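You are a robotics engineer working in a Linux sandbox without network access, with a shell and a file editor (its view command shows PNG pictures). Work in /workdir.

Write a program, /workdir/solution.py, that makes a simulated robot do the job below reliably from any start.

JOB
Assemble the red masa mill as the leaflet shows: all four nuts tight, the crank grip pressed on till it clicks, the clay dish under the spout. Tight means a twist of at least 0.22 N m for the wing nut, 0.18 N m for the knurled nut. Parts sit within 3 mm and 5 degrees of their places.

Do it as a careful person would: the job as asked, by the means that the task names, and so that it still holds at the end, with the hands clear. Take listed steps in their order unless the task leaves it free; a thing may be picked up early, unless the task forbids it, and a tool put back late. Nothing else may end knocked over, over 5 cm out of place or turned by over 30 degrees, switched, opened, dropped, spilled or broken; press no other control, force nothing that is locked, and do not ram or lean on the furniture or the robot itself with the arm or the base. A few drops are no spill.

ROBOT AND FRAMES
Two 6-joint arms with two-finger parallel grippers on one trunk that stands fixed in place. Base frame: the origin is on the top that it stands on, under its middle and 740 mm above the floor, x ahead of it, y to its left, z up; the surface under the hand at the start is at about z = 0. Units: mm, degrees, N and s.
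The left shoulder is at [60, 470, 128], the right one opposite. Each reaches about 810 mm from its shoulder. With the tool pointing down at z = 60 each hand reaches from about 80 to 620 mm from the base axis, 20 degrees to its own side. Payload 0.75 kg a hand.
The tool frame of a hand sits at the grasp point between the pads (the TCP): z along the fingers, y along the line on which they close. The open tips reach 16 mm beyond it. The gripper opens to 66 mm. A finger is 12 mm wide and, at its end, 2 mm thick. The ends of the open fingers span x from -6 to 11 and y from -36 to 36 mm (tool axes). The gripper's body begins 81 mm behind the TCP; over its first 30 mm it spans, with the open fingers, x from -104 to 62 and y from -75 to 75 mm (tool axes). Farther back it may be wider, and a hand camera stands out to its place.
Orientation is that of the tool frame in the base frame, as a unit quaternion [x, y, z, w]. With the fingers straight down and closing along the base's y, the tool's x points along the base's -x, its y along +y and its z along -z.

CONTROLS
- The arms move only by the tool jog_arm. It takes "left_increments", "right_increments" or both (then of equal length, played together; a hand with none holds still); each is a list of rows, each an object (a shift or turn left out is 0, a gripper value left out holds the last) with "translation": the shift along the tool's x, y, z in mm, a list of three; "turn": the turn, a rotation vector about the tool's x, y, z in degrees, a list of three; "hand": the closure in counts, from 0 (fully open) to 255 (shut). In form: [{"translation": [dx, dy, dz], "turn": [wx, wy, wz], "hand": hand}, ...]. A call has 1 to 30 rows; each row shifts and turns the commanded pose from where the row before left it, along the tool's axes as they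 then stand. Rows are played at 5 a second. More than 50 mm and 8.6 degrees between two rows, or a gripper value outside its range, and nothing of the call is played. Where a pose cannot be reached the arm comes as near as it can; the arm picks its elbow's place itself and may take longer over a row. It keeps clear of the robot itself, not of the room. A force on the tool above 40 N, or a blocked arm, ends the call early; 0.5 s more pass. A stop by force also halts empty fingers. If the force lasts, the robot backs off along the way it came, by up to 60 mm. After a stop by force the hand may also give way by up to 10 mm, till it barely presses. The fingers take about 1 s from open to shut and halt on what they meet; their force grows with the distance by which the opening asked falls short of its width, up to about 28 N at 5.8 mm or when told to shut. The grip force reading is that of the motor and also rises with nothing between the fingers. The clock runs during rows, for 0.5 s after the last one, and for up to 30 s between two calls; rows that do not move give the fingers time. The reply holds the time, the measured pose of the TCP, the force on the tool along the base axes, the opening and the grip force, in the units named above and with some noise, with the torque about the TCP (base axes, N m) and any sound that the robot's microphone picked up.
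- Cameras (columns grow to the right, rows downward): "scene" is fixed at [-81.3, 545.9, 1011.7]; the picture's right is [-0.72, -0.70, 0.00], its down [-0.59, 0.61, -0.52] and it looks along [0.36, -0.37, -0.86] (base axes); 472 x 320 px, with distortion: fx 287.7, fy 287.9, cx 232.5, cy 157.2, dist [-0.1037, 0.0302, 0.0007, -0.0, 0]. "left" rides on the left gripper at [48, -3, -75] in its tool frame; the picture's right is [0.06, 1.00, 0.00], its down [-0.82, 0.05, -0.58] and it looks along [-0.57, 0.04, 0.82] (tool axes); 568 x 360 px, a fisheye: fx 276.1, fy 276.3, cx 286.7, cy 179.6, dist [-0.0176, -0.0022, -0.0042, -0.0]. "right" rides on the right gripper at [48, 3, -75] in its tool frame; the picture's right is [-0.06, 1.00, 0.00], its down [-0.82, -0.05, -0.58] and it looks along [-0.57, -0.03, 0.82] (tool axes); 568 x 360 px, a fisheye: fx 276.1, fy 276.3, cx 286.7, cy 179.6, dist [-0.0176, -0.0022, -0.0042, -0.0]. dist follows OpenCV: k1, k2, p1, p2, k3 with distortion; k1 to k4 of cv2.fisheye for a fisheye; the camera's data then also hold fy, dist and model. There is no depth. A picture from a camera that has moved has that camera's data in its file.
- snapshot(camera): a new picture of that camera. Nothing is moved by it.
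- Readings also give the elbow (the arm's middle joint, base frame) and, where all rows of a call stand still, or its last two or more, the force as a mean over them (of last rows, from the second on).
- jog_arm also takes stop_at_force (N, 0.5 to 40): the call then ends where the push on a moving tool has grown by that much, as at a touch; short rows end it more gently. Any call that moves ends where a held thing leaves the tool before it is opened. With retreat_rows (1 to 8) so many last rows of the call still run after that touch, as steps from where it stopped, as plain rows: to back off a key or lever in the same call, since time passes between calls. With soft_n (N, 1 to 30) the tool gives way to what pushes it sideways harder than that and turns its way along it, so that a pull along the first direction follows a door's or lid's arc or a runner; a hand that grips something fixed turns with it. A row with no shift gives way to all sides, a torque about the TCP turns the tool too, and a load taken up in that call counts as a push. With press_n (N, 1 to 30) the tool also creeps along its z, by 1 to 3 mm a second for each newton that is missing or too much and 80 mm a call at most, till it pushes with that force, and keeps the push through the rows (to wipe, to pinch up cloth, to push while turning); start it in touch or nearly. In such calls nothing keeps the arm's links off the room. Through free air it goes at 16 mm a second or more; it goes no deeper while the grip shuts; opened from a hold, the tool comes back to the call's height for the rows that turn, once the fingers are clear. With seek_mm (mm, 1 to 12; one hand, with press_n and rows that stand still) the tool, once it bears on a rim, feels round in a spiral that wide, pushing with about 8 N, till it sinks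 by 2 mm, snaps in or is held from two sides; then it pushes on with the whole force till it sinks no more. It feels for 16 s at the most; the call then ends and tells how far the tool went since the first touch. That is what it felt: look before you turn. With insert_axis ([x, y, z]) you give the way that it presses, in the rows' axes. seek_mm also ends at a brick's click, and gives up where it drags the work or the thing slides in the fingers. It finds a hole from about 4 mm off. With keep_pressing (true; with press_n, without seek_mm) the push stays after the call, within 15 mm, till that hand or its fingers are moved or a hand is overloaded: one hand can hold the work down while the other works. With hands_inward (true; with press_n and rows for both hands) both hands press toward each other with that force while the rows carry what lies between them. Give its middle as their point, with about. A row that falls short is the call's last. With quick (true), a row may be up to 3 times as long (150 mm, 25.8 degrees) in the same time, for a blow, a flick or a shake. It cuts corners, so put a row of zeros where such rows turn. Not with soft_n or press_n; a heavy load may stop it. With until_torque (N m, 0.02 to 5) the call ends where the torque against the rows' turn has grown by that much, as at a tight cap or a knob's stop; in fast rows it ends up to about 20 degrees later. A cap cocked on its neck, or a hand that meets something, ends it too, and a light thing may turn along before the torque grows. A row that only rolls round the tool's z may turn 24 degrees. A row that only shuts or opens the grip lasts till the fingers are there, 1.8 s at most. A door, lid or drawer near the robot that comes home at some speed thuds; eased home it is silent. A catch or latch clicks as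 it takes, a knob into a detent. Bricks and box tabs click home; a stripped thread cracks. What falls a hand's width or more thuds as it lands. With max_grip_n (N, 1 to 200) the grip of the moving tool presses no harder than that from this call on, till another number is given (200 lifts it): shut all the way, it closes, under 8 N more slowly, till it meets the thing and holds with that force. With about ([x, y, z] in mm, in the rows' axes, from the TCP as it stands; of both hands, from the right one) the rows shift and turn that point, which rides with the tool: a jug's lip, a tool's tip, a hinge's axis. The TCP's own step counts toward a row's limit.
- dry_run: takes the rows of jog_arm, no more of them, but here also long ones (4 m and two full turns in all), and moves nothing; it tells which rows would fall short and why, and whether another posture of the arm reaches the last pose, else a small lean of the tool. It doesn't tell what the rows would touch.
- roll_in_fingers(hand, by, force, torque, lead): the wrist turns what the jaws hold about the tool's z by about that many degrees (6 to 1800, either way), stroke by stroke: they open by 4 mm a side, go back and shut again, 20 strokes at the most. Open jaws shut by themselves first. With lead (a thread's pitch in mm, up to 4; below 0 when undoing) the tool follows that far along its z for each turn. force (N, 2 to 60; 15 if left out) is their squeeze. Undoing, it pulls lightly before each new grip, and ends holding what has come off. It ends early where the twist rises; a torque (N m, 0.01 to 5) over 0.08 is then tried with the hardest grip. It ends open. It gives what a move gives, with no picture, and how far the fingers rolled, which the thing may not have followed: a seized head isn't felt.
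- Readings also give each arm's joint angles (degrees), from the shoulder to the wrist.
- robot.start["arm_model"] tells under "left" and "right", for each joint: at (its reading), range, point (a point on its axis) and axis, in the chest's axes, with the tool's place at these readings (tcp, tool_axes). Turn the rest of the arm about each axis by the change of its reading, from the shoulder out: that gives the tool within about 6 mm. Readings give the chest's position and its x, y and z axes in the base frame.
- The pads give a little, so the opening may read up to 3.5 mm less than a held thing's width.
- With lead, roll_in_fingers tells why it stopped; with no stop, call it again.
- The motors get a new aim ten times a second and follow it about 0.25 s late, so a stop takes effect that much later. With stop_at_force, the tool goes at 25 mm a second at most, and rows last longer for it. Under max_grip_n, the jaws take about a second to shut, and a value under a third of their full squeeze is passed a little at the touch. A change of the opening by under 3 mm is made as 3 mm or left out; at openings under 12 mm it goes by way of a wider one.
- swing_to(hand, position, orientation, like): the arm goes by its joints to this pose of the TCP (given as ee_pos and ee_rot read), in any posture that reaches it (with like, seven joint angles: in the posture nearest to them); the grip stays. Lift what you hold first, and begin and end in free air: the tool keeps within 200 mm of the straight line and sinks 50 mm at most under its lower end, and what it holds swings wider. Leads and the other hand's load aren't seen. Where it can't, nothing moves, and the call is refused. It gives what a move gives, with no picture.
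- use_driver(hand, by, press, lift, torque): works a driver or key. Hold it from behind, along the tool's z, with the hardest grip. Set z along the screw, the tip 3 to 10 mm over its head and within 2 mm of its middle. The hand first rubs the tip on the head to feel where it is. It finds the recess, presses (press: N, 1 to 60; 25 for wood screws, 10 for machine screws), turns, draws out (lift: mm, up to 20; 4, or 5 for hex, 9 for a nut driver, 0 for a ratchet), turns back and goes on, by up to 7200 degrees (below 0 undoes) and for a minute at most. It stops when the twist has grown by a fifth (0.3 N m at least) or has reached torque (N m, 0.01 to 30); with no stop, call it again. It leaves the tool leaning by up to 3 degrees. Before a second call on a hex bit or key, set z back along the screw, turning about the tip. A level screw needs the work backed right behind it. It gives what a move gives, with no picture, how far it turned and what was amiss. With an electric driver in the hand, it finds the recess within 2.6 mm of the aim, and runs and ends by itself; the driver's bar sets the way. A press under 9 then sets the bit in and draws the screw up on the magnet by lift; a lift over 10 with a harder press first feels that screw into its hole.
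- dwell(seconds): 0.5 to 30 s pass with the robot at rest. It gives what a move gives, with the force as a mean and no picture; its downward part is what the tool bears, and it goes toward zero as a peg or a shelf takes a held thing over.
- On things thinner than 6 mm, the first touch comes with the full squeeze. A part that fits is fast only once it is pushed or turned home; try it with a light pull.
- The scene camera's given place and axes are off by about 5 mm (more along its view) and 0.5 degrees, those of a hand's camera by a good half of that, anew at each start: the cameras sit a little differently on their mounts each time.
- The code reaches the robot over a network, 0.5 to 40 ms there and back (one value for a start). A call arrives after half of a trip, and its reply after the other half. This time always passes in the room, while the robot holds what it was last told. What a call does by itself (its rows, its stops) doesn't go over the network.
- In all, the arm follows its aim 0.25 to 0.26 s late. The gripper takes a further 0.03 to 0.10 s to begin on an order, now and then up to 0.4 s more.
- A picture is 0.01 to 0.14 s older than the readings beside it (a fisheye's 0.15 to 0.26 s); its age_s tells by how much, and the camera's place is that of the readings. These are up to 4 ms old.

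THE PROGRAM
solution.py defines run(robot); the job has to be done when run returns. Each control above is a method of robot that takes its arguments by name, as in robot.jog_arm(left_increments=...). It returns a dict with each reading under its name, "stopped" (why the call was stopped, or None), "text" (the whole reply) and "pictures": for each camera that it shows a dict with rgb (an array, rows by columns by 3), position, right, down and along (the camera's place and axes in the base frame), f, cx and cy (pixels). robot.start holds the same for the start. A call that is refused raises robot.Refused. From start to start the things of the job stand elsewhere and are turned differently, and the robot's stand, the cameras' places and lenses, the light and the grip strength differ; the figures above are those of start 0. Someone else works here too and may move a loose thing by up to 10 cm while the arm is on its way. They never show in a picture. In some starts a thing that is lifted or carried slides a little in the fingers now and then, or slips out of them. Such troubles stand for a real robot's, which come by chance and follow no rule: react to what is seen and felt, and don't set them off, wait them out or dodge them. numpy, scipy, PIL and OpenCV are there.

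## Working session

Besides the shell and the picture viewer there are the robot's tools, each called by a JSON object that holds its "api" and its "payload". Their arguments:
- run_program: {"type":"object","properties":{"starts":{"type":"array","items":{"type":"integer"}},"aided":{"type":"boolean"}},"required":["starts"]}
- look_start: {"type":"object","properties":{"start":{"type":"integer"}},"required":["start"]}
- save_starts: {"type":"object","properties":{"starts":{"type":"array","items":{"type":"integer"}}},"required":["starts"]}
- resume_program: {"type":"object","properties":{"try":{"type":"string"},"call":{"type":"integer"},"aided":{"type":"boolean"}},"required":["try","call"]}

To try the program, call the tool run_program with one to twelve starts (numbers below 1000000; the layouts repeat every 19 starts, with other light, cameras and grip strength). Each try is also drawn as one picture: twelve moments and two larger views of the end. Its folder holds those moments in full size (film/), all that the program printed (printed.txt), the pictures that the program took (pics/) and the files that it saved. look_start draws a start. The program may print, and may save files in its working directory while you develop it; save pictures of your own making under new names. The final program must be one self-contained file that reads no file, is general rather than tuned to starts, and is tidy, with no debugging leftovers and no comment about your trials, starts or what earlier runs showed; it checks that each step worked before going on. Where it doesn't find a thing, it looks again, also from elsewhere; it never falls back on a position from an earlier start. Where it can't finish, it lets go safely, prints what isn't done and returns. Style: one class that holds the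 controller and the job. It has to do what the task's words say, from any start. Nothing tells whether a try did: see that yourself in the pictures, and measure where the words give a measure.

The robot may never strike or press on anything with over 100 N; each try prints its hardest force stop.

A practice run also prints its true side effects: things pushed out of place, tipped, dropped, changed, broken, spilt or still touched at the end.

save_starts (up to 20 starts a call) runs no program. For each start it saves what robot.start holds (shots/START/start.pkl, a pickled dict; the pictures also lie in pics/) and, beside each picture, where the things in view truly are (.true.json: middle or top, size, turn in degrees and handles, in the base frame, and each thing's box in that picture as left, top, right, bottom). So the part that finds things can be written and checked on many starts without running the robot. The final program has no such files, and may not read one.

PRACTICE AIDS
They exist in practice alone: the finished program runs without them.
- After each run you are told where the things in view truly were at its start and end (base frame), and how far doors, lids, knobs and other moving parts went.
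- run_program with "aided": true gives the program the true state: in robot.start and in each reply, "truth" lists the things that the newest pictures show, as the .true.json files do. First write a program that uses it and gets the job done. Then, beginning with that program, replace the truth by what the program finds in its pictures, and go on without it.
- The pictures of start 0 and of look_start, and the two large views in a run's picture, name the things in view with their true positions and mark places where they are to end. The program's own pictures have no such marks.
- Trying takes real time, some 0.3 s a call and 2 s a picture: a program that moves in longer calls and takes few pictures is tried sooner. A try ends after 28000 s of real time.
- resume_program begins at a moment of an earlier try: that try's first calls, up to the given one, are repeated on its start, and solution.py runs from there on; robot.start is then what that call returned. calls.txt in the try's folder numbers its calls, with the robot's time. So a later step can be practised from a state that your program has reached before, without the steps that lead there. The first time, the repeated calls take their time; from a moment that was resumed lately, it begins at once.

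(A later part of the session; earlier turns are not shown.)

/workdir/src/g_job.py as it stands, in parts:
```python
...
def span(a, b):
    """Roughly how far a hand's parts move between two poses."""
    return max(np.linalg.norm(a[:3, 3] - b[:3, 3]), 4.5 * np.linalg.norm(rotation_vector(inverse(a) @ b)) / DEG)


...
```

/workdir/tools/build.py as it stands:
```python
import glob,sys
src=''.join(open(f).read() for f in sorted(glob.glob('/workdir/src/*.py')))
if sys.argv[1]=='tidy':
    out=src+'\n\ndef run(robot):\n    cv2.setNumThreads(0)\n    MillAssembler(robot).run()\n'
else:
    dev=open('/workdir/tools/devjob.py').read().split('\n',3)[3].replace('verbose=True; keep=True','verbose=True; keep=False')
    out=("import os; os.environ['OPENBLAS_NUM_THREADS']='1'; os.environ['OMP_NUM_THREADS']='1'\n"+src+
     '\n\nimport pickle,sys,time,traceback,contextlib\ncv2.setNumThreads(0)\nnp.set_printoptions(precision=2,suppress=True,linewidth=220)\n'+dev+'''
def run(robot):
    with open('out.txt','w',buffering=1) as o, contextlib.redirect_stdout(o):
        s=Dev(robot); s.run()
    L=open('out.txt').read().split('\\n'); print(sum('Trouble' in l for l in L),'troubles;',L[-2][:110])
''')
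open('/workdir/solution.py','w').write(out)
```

View /workdir/runs/065_start108/film.png

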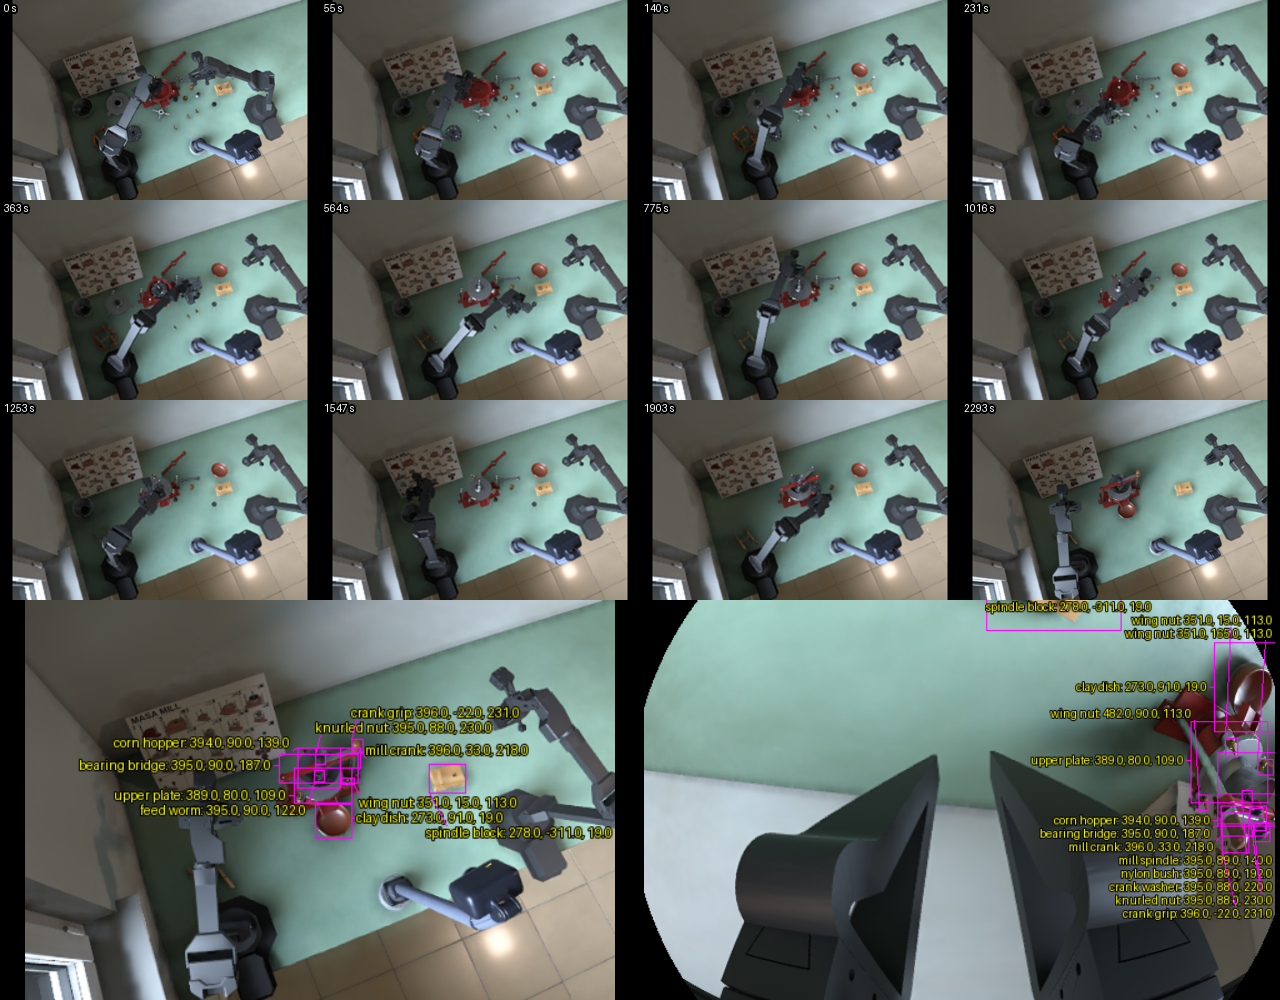

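```bash
cd /workdir; sed -n 90,140p tools/devjob.py | cut -c1-330; for n in 95 97 98 99 101 102 104 106 112; do echo "== $n"; awk '/tighten.*knurled|tightening the knurled/{f=1} f' runs/064_start$n/log.txt | grep -i "stroke" | cut -c1-90 | sed 's/^\[[^]]*\]//' | tr '\n' ';' | cut -c1-1100; echo; done
```

```text
        s.say(' FIND',th.name); super().find(arm,th); s.say(' found',fmt(th.place))
    def enter(s,arm,th,g):
        n=len(s.moves); s.rubs=[]
        try: super().enter(arm,th,g)
        finally: s.say(' gate',g,'moves',len(s.moves)-n,' '.join(s.rubs[-12:]),tw(s.offset(th)))
    def descend(s,arm,th,h):
        s.rubs=[]; r=super().descend(arm,th,h); s.say(' down',round(h,1),' '.join(s.rubs),tw(s.offset(th)),s.reply[arm.side+'_force']); return r
    def inspect(s,th):
        super().inspect(th); s.say(' inspect',tw(s.offset(th)),s.true(th))
    def ratings(s,views,th,hs):
        r=super().ratings(views,th,hs); s.say(' ratings',(r*100).astype(int)); return r
    def rub(s,arm,th,h,radius,*a):
        b=s.offset(th)[2,3]; r=super().rub(arm,th,h,radius,*a); s.rubs=getattr(s,'rubs',[])+['%.0f>%.0f'%(b,r)]; s.log('  rub',radius,round(b,1),'->',round(r,1),'trim',a[-1].round(1)); return r
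    def allow_for_slip(s,views,th):
        p=th.place; t=time.process_time(); super().allow_for_slip(views,th)
        if th.place is not p: s.say(' SLIP',tw(th.place@inverse(p)))
        if time.process_time()-t>0.5: s.log('slip search %.1f s'%(time.process_time()-t))
    def orient(s,view,th,*a,**k):
        p=th.place; super().orient(view,th,*a,**k); s.log('  orient',round(yaw_of(inverse(p)@th.place),1))
    def true(s,th):
        key={'spindle':'mill spindle','wiper':'masa wiper','worm':'feed worm','gasket':'ring gasket','hopper':'corn hopper','bridge':'bearing bridge','crank':'mill crank','washer':'crank washer','dish':'clay dish'}.get(th.name,th.name)
        return [(t['centre'][:2],t['foot_top_z'],t['yaw'],t['tilt']) for t in s.robot.last if t['name']==key and np.linalg.norm(th.where()[:2,3]-t['centre'][:2])<70]
    def persist(s,*step):
        s.at=getattr(s,'at',0)
        if s.at: s.checkpoint('%02d'%s.at)
        ok=super().persist(*step); s.at+=1; pickle.dump(s.moves,open('moves.pkl','wb')); return ok
    def recover(s,*a,**k):
        s.say(' RECOVER',k,[(a.width,a.load and a.load.name) for a in s.arms]); super().recover(*a,**k)
    def steps(s):
        return list(super().steps())[getattr(s,'at',0):getattr(s,'until',99)]
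    def stroke(s,arm,end,torque,width=None):
        q=arm.joints[5]; r=super().stroke(arm,end,torque,width); s.log('stroke',width or 0,'T %.2f by %.0f q6 %.0f w %.1f'%(r,q-arm.joints[5],arm.joints[5],arm.width),np.array(s.reply[arm.side+'_force']))
        if r>0.24: s.say(' twist %.2f by %.0f w %.1f'%(r,q-arm.joints[5],arm.width))
        return r
    def set_fingers(s,arm,width):
        t=s.robot.t; super().set_fingers(arm,width)
        if width==0 or s.robot.t-t>4: s.log('fingers',width,'->',arm.width,'%.1f s'%(s.robot.t-t),carry(inverse(s.mill.place)@arm.tool(),PINCH[:3,3]).round(1),describe(arm.tool()),'yz %.2f'%arm.tool()[2,1],s.reply[arm.side+'_grasp_force'],np.array(s.reply[arm.side+'_force']))
    def checkpoint(s,name):
        s.absolute=s.robot.n+getattr(s,'base',0); save(s,f'ck_{name}.pkl'); s.say('ck',name,'call',s.robot.n+getattr(s,'base',0),'cpu %.0f real %.0f'%(time.process_time(),s.robot.real))
    @classmethod
    def resume(cls,robot,path):
        s=load(path,Counted(robot)); s.__class__=cls; s.reply=robot.start; s.moves=[]; s.heard=getattr(s,'heard',''); s.base=getattr(s,'absolute',0)
        for a in s.arms: a.read(robot.start)
        new=make_things(); s.draw=np.random.default_rng(0)
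        for a,b in zip(s.things,new):
            for k,v in vars(b).items():
                if k not in ('place','holder','seated')+(('way','perch') if 'way' in vars(a) else ())+(('turn',) if 'turn' in vars(a) else ())+(('stand','rest') if 'gates' in vars(a) and k in ('stand','rest') and a.place is not None else ()): setattr(a,k,v)
        return s
== 95

== 97

== 98

== 99

== 101

== 102

== 104

== 106

== 112
```

```bash
cd /workdir; for n in 95 97 98 99 101 102 104 106 112; do echo -n "$n: "; grep "stroke 0" runs/064_start$n/log.txt | awk '$11>20' | awk '{printf "%s/%s ", $6,$8}'; echo; done; grep "stroke 0" runs/064_start95/log.txt | tail -2
```

```text
95: 0.05/188 0.08/202 0.52/125 0.14/213 0.08/202 0.11/203 0.30/202 0.56/60 0.09/71 0.16/199 0.52/54 0.54/37 0.59/23 0.57/37 0.08/214 0.05/214 0.05/214 0.05/214 0.07/214 0.10/214 0.05/214 0.03/214 0.11/214 0.14/213 0.39/98 0.30/18 
97: 0.10/68 0.12/181 0.56/64 0.34/174 0.60/83 0.22/210 0.45/202 0.52/35 0.55/32 0.51/20 0.59/32 0.07/215 0.01/214 0.05/214 0.05/214 0.05/213 0.05/213 0.08/214 0.12/213 0.16/213 0.18/212 0.51/11 0.60/10 
98: 0.09/208 0.13/177 0.52/62 0.23/192 0.67/154 0.11/213 0.52/143 0.60/34 0.56/16 0.55/31 0.09/213 0.05/213 0.04/213 0.08/213 0.04/213 0.07/213 0.03/213 0.06/213 0.12/213 0.13/213 0.45/103 0.46/8 
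99: 0.08/77 0.07/182 0.08/173 0.59/43 0.22/189 0.51/155 0.19/213 0.51/90 0.62/35 0.54/17 0.60/41 0.05/213 0.04/213 0.06/213 0.05/214 0.05/213 0.07/214 0.06/214 0.04/214 0.06/213 0.15/213 0.21/213 0.36/65 0.43/28 
101: 0.04/213 0.52/96 0.30/212 0.25/204 0.32/203 0.30/204 0.19/201 0.52/185 0.07/214 0.51/98 0.54/36 0.38/58 0.54/41 0.55/22 0.03/214 0.07/214 0.03/213 0.01/213 0.03/214 0.07/214 0.09/214 0.05/213 0.15/213 0.20/213 0.47/25 0.35/21 
102: 0.04/208 0.14/201 0.54/61 0.21/183 0.54/103 0.12/212 0.21/159 0.56/80 0.56/41 0.52/30 0.56/19 0.08/213 0.09/214 0.04/213 0.08/213 0.06/213 0.06/213 0.07/213 0.08/213 0.16/213 0.22/213 0.41/23 0.46/20 
104: 0.00/87 0.13/154 0.14/167 0.39/134 0.53/40 0.19/184 0.22/165 0.17/165 0.20/170 0.14/179 0.15/164 0.10/202 0.16/179 0.70/87 0.19/88 0.16/187 0.17/204 0.19/203 0.21/160 0.54/35 0.10/34 0.69/39 0.72/36 0.58/22 0.63/20 0.10/214 0.09/214 0.07/214 0.06/214 0.06/214 0.11/214 0.08/214 0.07/214 0.14/213 0.24/213 0.34/23 0.43/21 
106: 0.07/213 0.15/202 0.52/115 0.15/209 0.44/201 0.50/63 0.10/213 0.66/65 0.68/36 0.54/29 0.60/27 0.06/213 0.04/214 0.04/213 0.11/213 0.04/214 0.05/214 0.06/213 0.10/214 0.16/214 0.19/213 0.36/18 0.34/17 
112: 0.07/214 0.07/202 0.57/141 0.11/52 0.17/181 0.70/171 0.18/213 0.19/203 0.51/51 0.52/34 0.54/21 0.66/56 0.61/19 0.07/214 0.08/213 0.04/214 0.07/214 0.08/214 0.05/213 0.07/214 0.07/213 0.10/213 0.20/213 0.33/80 0.35/16 
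[1080 1886s] stroke 0 T 0.39 by 98 q6 -48 w 26.4 [0.8 1.  2. ]
[1092 1898s] stroke 0 T 0.30 by 18 q6 32 w 26.4 [1.5 0.9 2.7]
```

```bash
cd /workdir; python - <<'EOF'
for n in (96,100,103,107,108,109,110,111,113,124):
    L=[l.split() for l in open(f'runs/065_start{n}/calls.txt')]; t=[float(l[1]) for l in L]; k=''.join('S' if l[3][:2]=='sn' else 'w' if l[3][:2]=='sw' else '.' for l in L)
    import re
    m=[m for m in re.finditer(r'S[.w]{60,}S',k)][-1]; a,b=m.span()
    print(n,' '.join('w' if k[i]=='w' else '%.1f'%(t[i]-t[i-1]) for i in range(b-42,b-1)))
EOF
```

```text
96 3.1 1.1 w 0.9 6.2 w 3.0 1.1 w 0.9 6.5 w 2.9 1.2 w 1.0 5.6 w 0.8 0.7 0.7 0.8 0.7 0.8 0.7 w 2.3 1.0 0.9 1.1 1.0 w 1.2 1.2 w 0.7 w 0.9 1.0 0.9 1.0
100 2.9 1.2 w 1.0 6.6 w 3.0 1.2 w 1.0 7.3 w 2.9 1.0 1.0 1.1 w 1.1 3.7 w 0.7 1.0 0.7 0.8 0.7 0.8 0.7 w 2.0 0.9 1.0 w 0.9 1.3 w 0.7 w 1.0 1.0 0.9 1.3
103 1.1 w 0.9 6.6 w 3.2 1.1 w 1.1 8.6 w 2.9 1.2 w 1.3 4.5 w 0.7 0.8 0.7 0.8 0.7 0.7 0.8 0.7 0.8 0.7 0.7 w 2.2 1.0 w 1.0 0.9 w 0.7 w 0.9 1.0 1.0 1.2
107 w 2.9 1.2 w 1.1 5.8 w 2.9 1.1 w 0.9 5.7 w 2.9 1.1 w 0.9 6.9 w 2.9 1.1 1.0 w 1.2 5.4 w 0.7 0.7 w 2.1 0.9 w 0.9 1.0 w 0.7 w 1.0 0.9 1.0 1.2
108 1.2 5.7 w 3.0 1.2 w 1.1 6.6 w 2.9 1.1 w 0.9 7.7 w 2.9 1.1 w 0.9 5.6 w 0.7 0.7 0.7 w 2.3 1.0 w 1.1 1.0 w 0.8 0.7 0.7 0.7 0.7 w 0.9 1.0 0.9 0.9
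109 w 3.1 1.1 w 1.1 5.8 w 3.1 1.2 w 1.0 7.7 w 3.0 1.1 w 1.1 10.4 w 3.0 1.1 w 1.1 2.1 w 0.7 0.8 w 1.5 1.0 w 1.1 1.0 w 0.7 0.8 w 1.0 1.0 0.9 1.0
110 1.1 w 1.1 5.8 w 3.0 1.2 w 1.1 5.8 w 3.0 1.1 w 0.9 7.2 w 3.0 1.1 w 1.1 5.9 w 0.8 0.7 0.8 0.7 0.8 w 2.3 1.0 w 0.9 1.0 w 0.7 w 0.9 1.3 0.9 1.2
111 2.9 1.1 w 0.9 5.7 w 2.9 1.1 w 1.1 5.8 w 2.9 1.2 w 0.9 7.3 w 2.9 1.1 w 1.2 5.0 w 0.7 0.7 0.7 w 2.0 0.9 w 1.1 1.8 w 0.7 0.7 w 1.0 1.1 1.0 0.9
113 1.1 w 0.9 5.7 w 3.3 1.1 w 1.2 5.7 w 3.4 1.3 w 1.1 8.1 w 2.9 1.1 w 0.9 4.9 w 0.7 0.7 0.7 0.7 w 2.4 0.9 w 0.9 1.1 w 0.7 0.7 w 1.0 1.0 1.0 0.9
124 1.1 6.5 w 3.6 1.1 w 1.0 6.5 w 3.8 1.1 w 0.9 6.9 w 3.3 1.2 w 1.1 7.9 w 3.8 0.9 w 0.9 1.3 w 0.8 w 1.5 0.9 w 1.0 1.3 w 0.7 w 1.3 1.2 0.9 1.2
```

```bash
cd /workdir; python tools/build.py tidy; diff old/solution_065.py solution.py; python -c "import solution; print('ok')"; rm -rf __pycache__; cp solution.py old/solution_066.py
```

```text
1421c1421
<         fit = self.locate(self.view(snapshot), self.mill, 0.45)
---
>         fit = self.locate(self.view(snapshot), self.mill)
1463c1463,1465
<             if best and best.support > 0.45:
---
>             for _ in range(3):   # from so rough a guess, one fit only gets part of the way
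>                 best = best and view.fit(self.mill.shape, best.place, spread(3, 3, 3, 1.5, 1.5, 1.5), keep=10)
>             if best and best.support > 0.38:
1995c1997
<             if np.linalg.norm(error) < 1.4 + 0.1 * attempt:
---
>             if np.linalg.norm(error) < 1.1 + 0.12 * attempt:
ok
```

{"api": "run_program", "payload": {"starts": [114,116,117,118,119,120,121,123,125,131]}}

```text
start 114: the program ran to its end; ended at 2080 s after 1197 calls; force stops 0; side effects: none; picture: runs/068_start114/film.png
truly, at the start (base frame, mm): bronze bush middle [363.0, -46.0, 11.0], turned -81.0 degrees; mill spindle middle [154.0, -258.0, 98.0], turned -68.0 degrees; masa wiper middle [254.0, 137.0, 9.0], turned -43.0 degrees; grinding plate middle [271.0, 311.0, 12.0], turned -93.0 degrees; corn hopper middle [427.0, 535.0, 35.0], turned -90.0 degrees; feed worm middle [292.0, -143.0, 17.0], turned -89.0 degrees; ring gasket middle [257.0, 480.0, 16.0], turned -107.0 degrees; upper plate middle [451.0, 351.0, 15.0], turned -90.0 degrees; bearing bridge middle [521.0, -194.0, 7.0], turned -88.0 degrees; nylon bush middle [342.0, -146.0, 12.0], turned -78.0 degrees; mill crank middle [421.0, -164.0, 15.0], turned -86.0 degrees; crank washer middle [135.0, -212.0, 39.0], turned -68.0 degrees; clay dish middle [340.0, -328.0, 19.0], turned -102.0 degrees; wing nut middle [246.0, -22.0, 10.0], turned 20.0 degrees; wing nut middle [177.0, 5.0, 10.0], turned -16.0 degrees; wing nut middle [203.0, -124.0, 10.0], turned 19.0 degrees
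truly, at the end (base frame, mm): mill spindle middle [395.0, 89.0, 140.0], turned 85.0 degrees; masa wiper middle [395.0, 90.0, 72.0], turned -6.0 degrees; corn hopper middle [395.0, 90.0, 139.0], turned 117.0 degrees; feed worm middle [395.0, 90.0, 122.0], turned -5.0 degrees; ring gasket middle [394.0, 90.0, 92.0], turned 149.0 degrees; upper plate middle [389.0, 79.0, 109.0], turned 150.0 degrees; bearing bridge middle [396.0, 90.0, 187.0], turned -90.0 degrees; nylon bush middle [396.0, 89.0, 192.0], turned -54.0 degrees; mill crank middle [396.0, 34.0, 218.0], turned -90.0 degrees; crank washer middle [395.0, 88.0, 220.0], turned 117.0 degrees; clay dish middle [274.0, 89.0, 19.0], turned 92.0 degrees; wing nut middle [482.0, 90.0, 113.0], turned -7.0 degrees; wing nut middle [352.0, 15.0, 113.0], turned 85.0 degrees; wing nut middle [352.0, 165.0, 113.0], turned 134.0 degrees; knurled nut middle [396.0, 88.0, 230.0], turned -148.0 degrees; crank grip middle [396.0, -22.0, 231.0], turned -133.0 degrees
The mill is assembled.

start 116: the program ran to its end; ended at 2040 s after 1230 calls; force stops 0; side effects: none; picture: runs/068_start116/film.png
truly, at the start (base frame, mm): bronze bush middle [299.0, -68.0, 11.0], turned -81.0 degrees; mill spindle middle [204.0, -323.0, 98.0], turned -64.0 degrees; masa wiper middle [280.0, 129.0, 9.0], turned -56.0 degrees; grinding plate middle [229.0, 332.0, 12.0], turned -81.0 degrees; corn hopper middle [446.0, 568.0, 35.0], turned -85.0 degrees; feed worm middle [292.0, -132.0, 17.0], turned -103.0 degrees; ring gasket middle [242.0, 484.0, 16.0], turned -83.0 degrees; upper plate middle [448.0, 341.0, 15.0], turned -92.0 degrees; bearing bridge middle [591.0, -204.0, 7.0], turned -83.0 degrees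; nylon bush middle [349.0, -183.0, 12.0], turned -103.0 degrees; mill crank middle [453.0, -131.0, 15.0], turned -64.0 degrees; crank washer middle [182.0, -279.0, 39.0], turned -64.0 degrees; clay dish middle [362.0, -297.0, 19.0], turned -81.0 degrees; wing nut middle [197.0, -31.0, 10.0], turned -12.0 degrees; wing nut middle [213.0, -109.0, 10.0], turned 31.0 degrees; wing nut middle [216.0, -183.0, 10.0], turned 8.0 degrees
truly, at the end (base frame, mm): mill spindle middle [395.0, 90.0, 140.0], turned 175.0 degrees; masa wiper middle [395.0, 90.0, 72.0], turned -97.0 degrees; corn hopper middle [396.0, 90.0, 139.0], turned 139.0 degrees; feed worm middle [395.0, 90.0, 122.0], turned -95.0 degrees; ring gasket middle [394.0, 90.0, 92.0], turned 168.0 degrees; upper plate middle [389.0, 79.0, 109.0], turned 149.0 degrees; bearing bridge middle [396.0, 90.0, 187.0], turned -90.0 degrees; nylon bush middle [396.0, 89.0, 192.0], turned -90.0 degrees; mill crank middle [396.0, 34.0, 218.0], turned -90.0 degrees; crank washer middle [395.0, 88.0, 220.0], turned 86.0 degrees; clay dish middle [274.0, 90.0, 19.0], turned 87.0 degrees; wing nut middle [351.0, 15.0, 113.0], turned 162.0 degrees; wing nut middle [351.0, 165.0, 113.0], turned 130.0 degrees; knurled nut middle [396.0, 88.0, 230.0], turned -179.0 degrees; crank grip middle [396.0, -22.0, 231.0], turned -138.0 degrees; gasket rest middle [242.0, 485.0, 7.0], turned -83.0 degrees
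The mill is assembled.

start 117: the program ran to its end; ended at 2093 s after 1251 calls; force stops 0; side effects: none; picture: runs/068_start117/film.png
truly, at the start (base frame, mm): bronze bush middle [177.0, 49.0, 11.0], turned -76.0 degrees; mill spindle middle [182.0, -322.0, 98.0], turned -100.0 degrees; masa wiper middle [255.0, 161.0, 9.0], turned -62.0 degrees; grinding plate middle [206.0, 325.0, 12.0], turned -74.0 degrees; corn hopper middle [442.0, 559.0, 35.0], turned -63.0 degrees; feed worm middle [305.0, -147.0, 17.0], turned -101.0 degrees; ring gasket middle [248.0, 516.0, 16.0], turned -105.0 degrees; upper plate middle [452.0, 352.0, 15.0], turned -90.0 degrees; bearing bridge middle [572.0, -218.0, 7.0], turned -84.0 degrees; nylon bush middle [343.0, -216.0, 12.0], turned -99.0 degrees; mill crank middle [500.0, -6.0, 15.0], turned -76.0 degrees; crank washer middle [191.0, -273.0, 39.0], turned -100.0 degrees; clay dish middle [383.0, -309.0, 19.0], turned -88.0 degrees; wing nut middle [229.0, -12.0, 10.0], turned 8.0 degrees; wing nut middle [167.0, -57.0, 10.0], turned 9.0 degrees; wing nut middle [90.0, -20.0, 10.0], turned -4.0 degrees
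truly, at the end (base frame, mm): mill spindle middle [395.0, 90.0, 140.0], turned 85.0 degrees; masa wiper middle [395.0, 90.0, 72.0], turned -6.0 degrees; corn hopper middle [395.0, 91.0, 139.0], turned 162.0 degrees; feed worm middle [395.0, 90.0, 122.0], turned -6.0 degrees; ring gasket middle [394.0, 90.0, 92.0], turned 139.0 degrees; upper plate middle [389.0, 79.0, 109.0], turned 149.0 degrees; bearing bridge middle [396.0, 90.0, 187.0], turned -90.0 degrees; nylon bush middle [396.0, 89.0, 192.0], turned -89.0 degrees; mill crank middle [396.0, 34.0, 218.0], turned -90.0 degrees; crank washer middle [395.0, 88.0, 220.0], turned 119.0 degrees; clay dish middle [275.0, 89.0, 19.0], turned 82.0 degrees; wing nut middle [351.0, 165.0, 113.0], turned 105.0 degrees; wing nut middle [351.0, 15.0, 113.0], turned 134.0 degrees; knurled nut middle [396.0, 88.0, 230.0], turned -165.0 degrees; crank grip middle [396.0, -22.0, 231.0], turned 171.0 degrees; gasket rest middle [247.0, 516.0, 7.0], turned -105.0 degrees
The mill is assembled.

start 118: the program ran to its end; ended at 2191 s after 1341 calls; force stops 0; side effects: none; picture: runs/068_start118/film.png
truly, at the start (base frame, mm): bronze bush middle [342.0, -54.0, 11.0], turned -80.0 degrees; mill spindle middle [166.0, -301.0, 98.0], turned -64.0 degrees; masa wiper middle [247.0, 170.0, 9.0], turned -13.0 degrees; grinding plate middle [284.0, 328.0, 12.0], turned -93.0 degrees; corn hopper middle [456.0, 578.0, 35.0], turned -81.0 degrees; feed worm middle [304.0, -121.0, 17.0], turned -96.0 degrees; ring gasket middle [243.0, 505.0, 16.0], turned -89.0 degrees; upper plate middle [452.0, 352.0, 15.0], turned -90.0 degrees; bearing bridge middle [616.0, -201.0, 7.0], turned -98.0 degrees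; nylon bush middle [363.0, -104.0, 12.0], turned -92.0 degrees; mill crank middle [490.0, -91.0, 15.0], turned -96.0 degrees; crank washer middle [144.0, -256.0, 39.0], turned -64.0 degrees; clay dish middle [340.0, -288.0, 19.0], turned -94.0 degrees; wing nut middle [187.0, -24.0, 10.0], turned -51.0 degrees; wing nut middle [130.0, -29.0, 10.0], turned -34.0 degrees; wing nut middle [226.0, -111.0, 10.0], turned -18.0 degrees
truly, at the end (base frame, mm): mill spindle middle [395.0, 90.0, 140.0], turned 92.0 degrees; grinding plate middle [394.0, 90.0, 93.0], turned 94.0 degrees; corn hopper middle [396.0, 90.0, 139.0], turned 160.0 degrees; feed worm middle [394.0, 90.0, 122.0], turned -88.0 degrees; upper plate middle [390.0, 79.0, 109.0], turned 150.0 degrees; bearing bridge middle [395.0, 90.0, 187.0], turned -90.0 degrees; nylon bush middle [395.0, 90.0, 192.0], turned -126.0 degrees; mill crank middle [396.0, 35.0, 217.0], turned -88.0 degrees; crank washer middle [395.0, 89.0, 220.0], turned -178.0 degrees; clay dish middle [340.0, -288.0, 19.0], turned -94.0 degrees; wing nut middle [352.0, 165.0, 113.0], turned -109.0 degrees; wing nut middle [352.0, 15.0, 113.0], turned 134.0 degrees; wing nut middle [482.0, 90.0, 113.0], turned -8.0 degrees; knurled nut middle [409.0, 113.0, 148.0], turned 62.0 degrees; crank grip middle [302.0, 1.0, 21.0], turned -106.0 degrees; gasket rest middle [244.0, 505.0, 7.0], turned -89.0 degrees
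Trouble with tightening the knurled nut: the knurled nut is not between the fingers
Trouble with tightening the knurled nut: the knurled nut is not between the fingers
Trouble with tightening the knurled nut: the knurled nut is not between the fingers
Trouble with tightening the knurled nut: the knurled nut is not between the fingers
Trouble with tightening the knurled nut: the knurled nut is not between the fingers
Trouble with tightening the knurled nut: the knurled nut is not between the fingers
Trouble with tightening the knurled nut: the knurled nut is not between the fingers
Trouble with tightening the knurled nut: the knurled nut is not between the fingers
Trouble with tightening the knurled nut: the knurled nut is not between the fingers
Trouble with tightening the knurled nut: the knurled nut is not between the fingers
Trouble with tightening the knurled nut: the knurled nut is not between the fingers
Trouble with tightening the knurled nut: the knurled nut is not between the fingers
Not done: tightening the knurled nut; fitting the crank grip; pressing the crank grip on; putting the dish under the spout; taking the hands away

start 119: the program ran to its end; ended at 2142 s after 1261 calls; force stops 0; side effects: none; picture: runs/068_start119/film.png
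truly, at the start (base frame, mm): bronze bush middle [336.0, -58.0, 11.0], turned -87.0 degrees; mill spindle middle [224.0, -331.0, 98.0], turned -121.0 degrees; masa wiper middle [238.0, 162.0, 9.0], turned -33.0 degrees; grinding plate middle [220.0, 318.0, 12.0], turned -105.0 degrees; corn hopper middle [453.0, 546.0, 35.0], turned -82.0 degrees; feed worm middle [367.0, -200.0, 17.0], turned -85.0 degrees; ring gasket middle [257.0, 490.0, 16.0], turned -100.0 degrees; upper plate middle [452.0, 352.0, 15.0], turned -90.0 degrees; bearing bridge middle [557.0, -201.0, 7.0], turned -103.0 degrees; nylon bush middle [260.0, -176.0, 12.0], turned -96.0 degrees; mill crank middle [442.0, -125.0, 15.0], turned -94.0 degrees; crank washer middle [250.0, -288.0, 39.0], turned -121.0 degrees; clay dish middle [394.0, -305.0, 19.0], turned -114.0 degrees; wing nut middle [345.0, -108.0, 10.0], turned -35.0 degrees; wing nut middle [141.0, -27.0, 10.0], turned -20.0 degrees; wing nut middle [204.0, -179.0, 10.0], turned 0.0 degrees
truly, at the end (base frame, mm): mill spindle middle [395.0, 90.0, 140.0], turned 85.0 degrees; masa wiper middle [395.0, 90.0, 72.0], turned -6.0 degrees; corn hopper middle [395.0, 90.0, 139.0], turned 160.0 degrees; feed worm middle [395.0, 90.0, 122.0], turned -97.0 degrees; ring gasket middle [394.0, 91.0, 92.0], turned 138.0 degrees; upper plate middle [389.0, 80.0, 109.0], turned 150.0 degrees; bearing bridge middle [395.0, 90.0, 187.0], turned -90.0 degrees; nylon bush middle [395.0, 89.0, 192.0], turned -52.0 degrees; mill crank middle [396.0, 34.0, 218.0], turned -89.0 degrees; crank washer middle [394.0, 88.0, 219.0], turned 119.0 degrees; clay dish middle [275.0, 90.0, 19.0], turned 54.0 degrees; wing nut middle [351.0, 165.0, 113.0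], turned -48.0 degrees; wing nut middle [351.0, 15.0, 113.0], turned 96.0 degrees; knurled nut middle [395.0, 88.0, 229.0], turned 162.0 degrees; crank grip middle [397.0, -22.0, 232.0], turned -143.0 degrees; spindle block middle [235.0, -312.0, 19.0], turned -122.0 degrees
The mill is assembled.

start 120: the program ran to its end; ended at 2109 s after 1205 calls; force stops 0; side effects: none; picture: runs/068_start120/film.png
truly, at the start (base frame, mm): bronze bush middle [283.0, -118.0, 11.0], turned -120.0 degrees; mill spindle middle [141.0, -254.0, 98.0], turned -58.0 degrees; masa wiper middle [225.0, 181.0, 9.0], turned -44.0 degrees; grinding plate middle [259.0, 335.0, 12.0], turned -90.0 degrees; corn hopper middle [444.0, 522.0, 35.0], turned -90.0 degrees; feed worm middle [356.0, -189.0, 17.0], turned -103.0 degrees; ring gasket middle [241.0, 515.0, 16.0], turned -91.0 degrees; upper plate middle [452.0, 352.0, 15.0], turned -90.0 degrees; bearing bridge middle [522.0, -131.0, 7.0], turned -99.0 degrees; nylon bush middle [222.0, -94.0, 12.0], turned -96.0 degrees; mill crank middle [423.0, -127.0, 15.0], turned -101.0 degrees; crank washer middle [115.0, -212.0, 39.0], turned -58.0 degrees; clay dish middle [389.0, -344.0, 19.0], turned -81.0 degrees; wing nut middle [301.0, 27.0, 10.0], turned -48.0 degrees; wing nut middle [246.0, 7.0, 10.0], turned 31.0 degrees; wing nut middle [136.0, -83.0, 10.0], turned -17.0 degrees
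truly, at the end (base frame, mm): mill spindle middle [395.0, 90.0, 140.0], turned 86.0 degrees; masa wiper middle [395.0, 91.0, 72.0], turned -4.0 degrees; corn hopper middle [395.0, 91.0, 139.0], turned 135.0 degrees; feed worm middle [395.0, 90.0, 122.0], turned -96.0 degrees; ring gasket middle [394.0, 90.0, 92.0], turned 139.0 degrees; upper plate middle [389.0, 80.0, 109.0], turned 150.0 degrees; bearing bridge middle [395.0, 90.0, 187.0], turned -90.0 degrees; nylon bush middle [395.0, 90.0, 192.0], turned -16.0 degrees; mill crank middle [397.0, 34.0, 218.0], turned -88.0 degrees; crank washer middle [394.0, 89.0, 220.0], turned 148.0 degrees; clay dish middle [275.0, 90.0, 19.0], turned 99.0 degrees; wing nut middle [482.0, 90.0, 113.0], turned -161.0 degrees; wing nut middle [351.0, 165.0, 113.0], turned 80.0 degrees; wing nut middle [351.0, 15.0, 113.0], turned 119.0 degrees; knurled nut middle [395.0, 89.0, 229.0], turned 161.0 degrees; crank grip middle [399.0, -21.0, 232.0], turned -132.0 degrees
Trouble with fitting the bridge: the right arm stopped: stopped in row 8 (right hand): the held thing left the tool; the commanded pose is now the measured one
The mill is assembled.

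start 121: the program ran to its end; ended at 2172 s after 1266 calls; force stops 0; side effects: none; picture: runs/068_start121/film.png
truly, at the start (base frame, mm): bronze bush middle [304.0, -70.0, 11.0], turned -88.0 degrees; mill spindle middle [208.0, -290.0, 98.0], turned -68.0 degrees; masa wiper middle [214.0, 159.0, 9.0], turned -67.0 degrees; grinding plate middle [296.0, 312.0, 12.0], turned -85.0 degrees; corn hopper middle [445.0, 548.0, 35.0], turned -79.0 degrees; feed worm middle [356.0, -196.0, 17.0], turned -107.0 degrees; ring gasket middle [253.0, 491.0, 16.0], turned -68.0 degrees; upper plate middle [452.0, 352.0, 15.0], turned -90.0 degrees; bearing bridge middle [590.0, -220.0, 7.0], turned -69.0 degrees; nylon bush middle [255.0, -153.0, 12.0], turned -93.0 degrees; mill crank middle [474.0, -119.0, 15.0], turned -113.0 degrees; crank washer middle [189.0, -244.0, 39.0], turned -68.0 degrees; clay dish middle [359.0, -331.0, 19.0], turned -73.0 degrees; wing nut middle [162.0, 17.0, 10.0], turned -59.0 degrees; wing nut middle [159.0, -46.0, 10.0], turned -22.0 degrees; wing nut middle [339.0, -141.0, 10.0], turned 49.0 degrees
truly, at the end (base frame, mm): mill spindle middle [395.0, 89.0, 140.0], turned 84.0 degrees; masa wiper middle [395.0, 90.0, 72.0], turned -5.0 degrees; corn hopper middle [396.0, 90.0, 139.0], turned 165.0 degrees; feed worm middle [395.0, 90.0, 122.0], turned -96.0 degrees; ring gasket middle [394.0, 90.0, 92.0], turned -176.0 degrees; upper plate middle [389.0, 79.0, 109.0], turned 150.0 degrees; bearing bridge middle [396.0, 90.0, 187.0], turned -90.0 degrees; nylon bush middle [395.0, 89.0, 192.0], turned -54.0 degrees; mill crank middle [395.0, 34.0, 218.0], turned -90.0 degrees; crank washer middle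 [395.0, 89.0, 220.0], turned 133.0 degrees; clay dish middle [274.0, 90.0, 19.0], turned 120.0 degrees; wing nut middle [352.0, 15.0, 113.0], turned 130.0 degrees; wing nut middle [352.0, 165.0, 113.0], turned 128.0 degrees; wing nut middle [482.0, 90.0, 113.0], turned -5.0 degrees; knurled nut middle [395.0, 88.0, 230.0], turned 99.0 degrees; crank grip middle [395.0, -22.0, 231.0], turned -157.0 degrees
Trouble with fitting the washer: the right arm cannot reach along its way
Trouble with putting the dish under the spout: the right arm stopped: stopped in row 4 (right hand): the held thing left the tool; the commanded pose is now the measured one
The mill is assembled.

start 123: the program ran to its end; ended at 2236 s after 1272 calls; force stops 0; side effects: none; picture: runs/068_start123/film.png
truly, at the start (base frame, mm): bronze bush middle [325.0, -48.0, 11.0], turned -116.0 degrees; mill spindle middle [146.0, -232.0, 98.0], turned -56.0 degrees; masa wiper middle [207.0, 171.0, 9.0], turned -23.0 degrees; grinding plate middle [224.0, 310.0, 12.0], turned -86.0 degrees; corn hopper middle [435.0, 585.0, 35.0], turned -74.0 degrees; feed worm middle [280.0, -135.0, 17.0], turned -99.0 degrees; ring gasket middle [245.0, 497.0, 16.0], turned -116.0 degrees; upper plate middle [452.0, 352.0, 15.0], turned -90.0 degrees; bearing bridge middle [593.0, -217.0, 7.0], turned -111.0 degrees; nylon bush middle [340.0, -122.0, 12.0], turned -75.0 degrees; mill crank middle [490.0, -149.0, 15.0], turned -94.0 degrees; crank washer middle [118.0, -190.0, 39.0], turned -56.0 degrees; clay dish middle [290.0, -308.0, 19.0], turned -93.0 degrees; wing nut middle [230.0, 36.0, 10.0], turned -23.0 degrees; wing nut middle [131.0, 35.0, 10.0], turned 25.0 degrees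; wing nut middle [239.0, -186.0, 10.0], turned 24.0 degrees
truly, at the end (base frame, mm): mill spindle middle [396.0, 90.0, 140.0], turned 85.0 degrees; masa wiper middle [395.0, 91.0, 72.0], turned 83.0 degrees; corn hopper middle [395.0, 91.0, 139.0], turned 149.0 degrees; feed worm middle [395.0, 90.0, 122.0], turned -7.0 degrees; ring gasket middle [396.0, 90.0, 92.0], turned 139.0 degrees; upper plate middle [389.0, 79.0, 109.0], turned 150.0 degrees; bearing bridge middle [396.0, 90.0, 187.0], turned -90.0 degrees; nylon bush middle [396.0, 89.0, 192.0], turned -90.0 degrees; mill crank middle [396.0, 34.0, 218.0], turned -90.0 degrees; crank washer middle [395.0, 89.0, 220.0], turned -3.0 degrees; clay dish middle [275.0, 90.0, 19.0], turned 61.0 degrees; wing nut middle [351.0, 165.0, 113.0], turned 108.0 degrees; wing nut middle [351.0, 15.0, 113.0], turned 45.0 degrees; knurled nut middle [396.0, 89.0, 230.0], turned 68.0 degrees; crank grip middle [396.0, -22.0, 231.0], turned -80.0 degrees; gasket rest middle [245.0, 497.0, 7.0], turned -116.0 degrees
Trouble with fitting the bronze bush: the left fingers closed to 0.0 mm, not to 31 mm
The mill is assembled.

start 125: the program ran to its end; ended at 2083 s after 1280 calls; force stops 0; side effects: none; picture: runs/068_start125/film.png
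truly, at the start (base frame, mm): bronze bush middle [324.0, -49.0, 11.0], turned -120.0 degrees; mill spindle middle [153.0, -261.0, 98.0], turned -71.0 degrees; masa wiper middle [187.0, 143.0, 9.0], turned -75.0 degrees; grinding plate middle [274.0, 327.0, 12.0], turned -76.0 degrees; corn hopper middle [448.0, 536.0, 35.0], turned -97.0 degrees; feed worm middle [289.0, -127.0, 17.0], turned -117.0 degrees; ring gasket middle [264.0, 503.0, 16.0], turned -89.0 degrees; upper plate middle [452.0, 352.0, 15.0], turned -90.0 degrees; bearing bridge middle [578.0, -126.0, 7.0], turned -74.0 degrees; nylon bush middle [206.0, -92.0, 12.0], turned -63.0 degrees; mill crank middle [473.0, -90.0, 15.0], turned -106.0 degrees; crank washer middle [137.0, -214.0, 39.0], turned -71.0 degrees; clay dish middle [322.0, -325.0, 19.0], turned -109.0 degrees; wing nut middle [266.0, -40.0, 10.0], turned -25.0 degrees; wing nut middle [227.0, 31.0, 10.0], turned 4.0 degrees; wing nut middle [243.0, -190.0, 10.0], turned 12.0 degrees
truly, at the end (base frame, mm): mill spindle middle [395.0, 89.0, 140.0], turned 85.0 degrees; masa wiper middle [395.0, 90.0, 72.0], turned -6.0 degrees; corn hopper middle [396.0, 89.0, 139.0], turned 138.0 degrees; feed worm middle [395.0, 90.0, 122.0], turned -95.0 degrees; ring gasket middle [395.0, 91.0, 92.0], turned 161.0 degrees; upper plate middle [389.0, 79.0, 109.0], turned 150.0 degrees; bearing bridge middle [395.0, 90.0, 187.0], turned -90.0 degrees; nylon bush middle [395.0, 89.0, 192.0], turned 18.0 degrees; mill crank middle [396.0, 33.0, 218.0], turned -89.0 degrees; crank washer middle [395.0, 88.0, 220.0], turned 125.0 degrees; clay dish middle [274.0, 89.0, 19.0], turned 61.0 degrees; wing nut middle [352.0, 15.0, 113.0], turned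 -74.0 degrees; wing nut middle [352.0, 165.0, 113.0], turned -12.0 degrees; knurled nut middle [396.0, 88.0, 230.0], turned 136.0 degrees; crank grip middle [397.0, -22.0, 231.0], turned -142.0 degrees; gasket rest middle [264.0, 502.0, 7.0], turned -90.0 degrees
Trouble with tightening the wing nuts: the left arm stopped: stopped in row 2 (left hand): the held thing left the tool; the commanded pose is now the measured one
The mill is assembled.

start 131: the program ran to its end; ended at 2198 s after 1285 calls; force stops 0; side effects: none; picture: runs/068_start131/film.png
truly, at the start (base frame, mm): bronze bush middle [290.0, -53.0, 11.0], turned -82.0 degrees; mill spindle middle [212.0, -279.0, 98.0], turned -116.0 degrees; masa wiper middle [258.0, 132.0, 9.0], turned -51.0 degrees; grinding plate middle [250.0, 320.0, 12.0], turned -109.0 degrees; corn hopper middle [437.0, 550.0, 35.0], turned -74.0 degrees; feed worm middle [277.0, -123.0, 17.0], turned -84.0 degrees; ring gasket middle [257.0, 478.0, 16.0], turned -88.0 degrees; upper plate middle [446.0, 360.0, 15.0], turned -89.0 degrees; bearing bridge middle [504.0, -246.0, 7.0], turned -103.0 degrees; nylon bush middle [192.0, -146.0, 12.0], turned -121.0 degrees; mill crank middle [414.0, -139.0, 15.0], turned -94.0 degrees; crank washer middle [234.0, -234.0, 39.0], turned -116.0 degrees; clay dish middle [360.0, -341.0, 19.0], turned -84.0 degrees; wing nut middle [171.0, 1.0, 10.0], turned -38.0 degrees; wing nut middle [225.0, -93.0, 10.0], turned -40.0 degrees; wing nut middle [118.0, -112.0, 10.0], turned 30.0 degrees
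truly, at the end (base frame, mm): mill spindle middle [395.0, 90.0, 140.0], turned 85.0 degrees; masa wiper middle [395.0, 91.0, 72.0], turned -4.0 degrees; corn hopper middle [395.0, 89.0, 139.0], turned 149.0 degrees; feed worm middle [395.0, 90.0, 122.0], turned -6.0 degrees; ring gasket middle [395.0, 89.0, 92.0], turned -130.0 degrees; upper plate middle [389.0, 79.0, 109.0], turned 149.0 degrees; bearing bridge middle [395.0, 90.0, 187.0], turned 90.0 degrees; nylon bush middle [396.0, 89.0, 192.0], turned -17.0 degrees; mill crank middle [397.0, 34.0, 218.0], turned -89.0 degrees; crank washer middle [395.0, 88.0, 220.0], turned 118.0 degrees; clay dish middle [273.0, 90.0, 19.0], turned 87.0 degrees; wing nut middle [352.0, 15.0, 113.0], turned 154.0 degrees; wing nut middle [352.0, 165.0, 113.0], turned -138.0 degrees; wing nut middle [482.0, 90.0, 113.0], turned -64.0 degrees; knurled nut middle [396.0, 88.0, 230.0], turned 149.0 degrees; crank grip middle [398.0, -22.0, 231.0], turned -89.0 degrees
Trouble with fitting the grinding plate: the left arm stopped: stopped in row 6 (left hand): the held thing left the tool; the commanded pose is now the measured one
Trouble with fitting the gasket: the left arm stopped: stopped in row 12 (left hand): the held thing left the tool; the commanded pose is now the measured one
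Trouble with fitting the gasket: the gasket does not show in the hand
Trouble with fitting the gasket: the gasket does not show in the hand
The mill is assembled.
```

```bash
cd /workdir; cmp solution.py old/solution_066.py && cmp solution.py runs/068_start118/solution.py && echo same; R=runs/068_start118; awk 'NR>1050{printf "%s", substr($4,1,2)=="sn"?"S":(substr($4,1,2)=="sw"?"w":"."); if (NR%100==0) printf " %d %ss\n", NR, $2}' $R/calls.txt; echo; ls $R/pics | grep png | sort -n | tail -75 | tr '\n' ' '; python - <<'EOF'
import cv2,numpy as np,glob
ims=[]
for n in (114,116,117,118,119,120,121,123,125,131):
    f=sorted(glob.glob(f'runs/068_start{n}/film/*.png'))[-1]; im=cv2.imread(f)
    h,w=im.shape[:2]; c=im[int(.08*h):int(.72*h),int(.25*w):int(.70*w)]; c=cv2.resize(c,(380,340),interpolation=cv2.INTER_CUBIC); cv2.putText(c,str(n),(5,18),0,.7,(0,255,255),2); ims.append(c)
ims+=[np.zeros_like(ims[0])]*2
cv2.imwrite('v/ends068.png',np.vstack([np.hstack(ims[i:i+4]) for i in (0,4,8)]))
EOF
```

```text
same
..w..SS...S..........w..S.w..w.w..w..SS...S....... 1100 1907.0s
.w..S.w..w.w..w..SS....S........w..S.w..w.w..w..SS...S......w..S...w..w.w..w..SS...S..........w..S.w 1200 2025.5s
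..w.w..w..SS...S............w..S...w..w.w..w..SS...S..........w..S.w..w.w..w..SS...S.......w..S..w.. 1300 2139.0s
w.w..w..SS...S........w..S..w..w.w..w....
912_right.png 919_left.png 925_left.png 929_left.png 930_right.png 934_left.png 935_right.png 938_left.png 939_right.png 950_left.png 951_right.png 955_right.png 961_right.png 965_right.png 966_left.png 974_right.png 975_left.png 985_left.png 986_right.png 990_left.png 997_left.png 1001_left.png 1002_right.png 1004_left.png 1005_right.png 1012_left.png 1013_right.png 1014_left.png 1015_right.png 1019_right.png 1035_left.png 1059_left.png 1060_right.png 1065_right.png 1076_left.png 1093_left.png 1094_right.png 1099_right.png 1108_left.png 1121_left.png 1122_right.png 1126_right.png 1140_left.png 1153_left.png 1154_right.png 1158_right.png 1170_left.png 1184_left.png 1185_right.png 1190_right.png 1202_left.png 1215_left.png 1216_right.png 1220_right.png 1230_left.png 1245_left.png 1246_right.png 1250_right.png 1264_left.png 1278_left.png 1279_right.png 1283_right.png 1299_left.png 1314_left.png 1315_right.png 1319_right.png 1333_left.png 1346_left.png 1347_right.png 1351_right.png 1362_left.png 1377_left.png 1378_right.png 1382_right.png 1394_left.png 
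```

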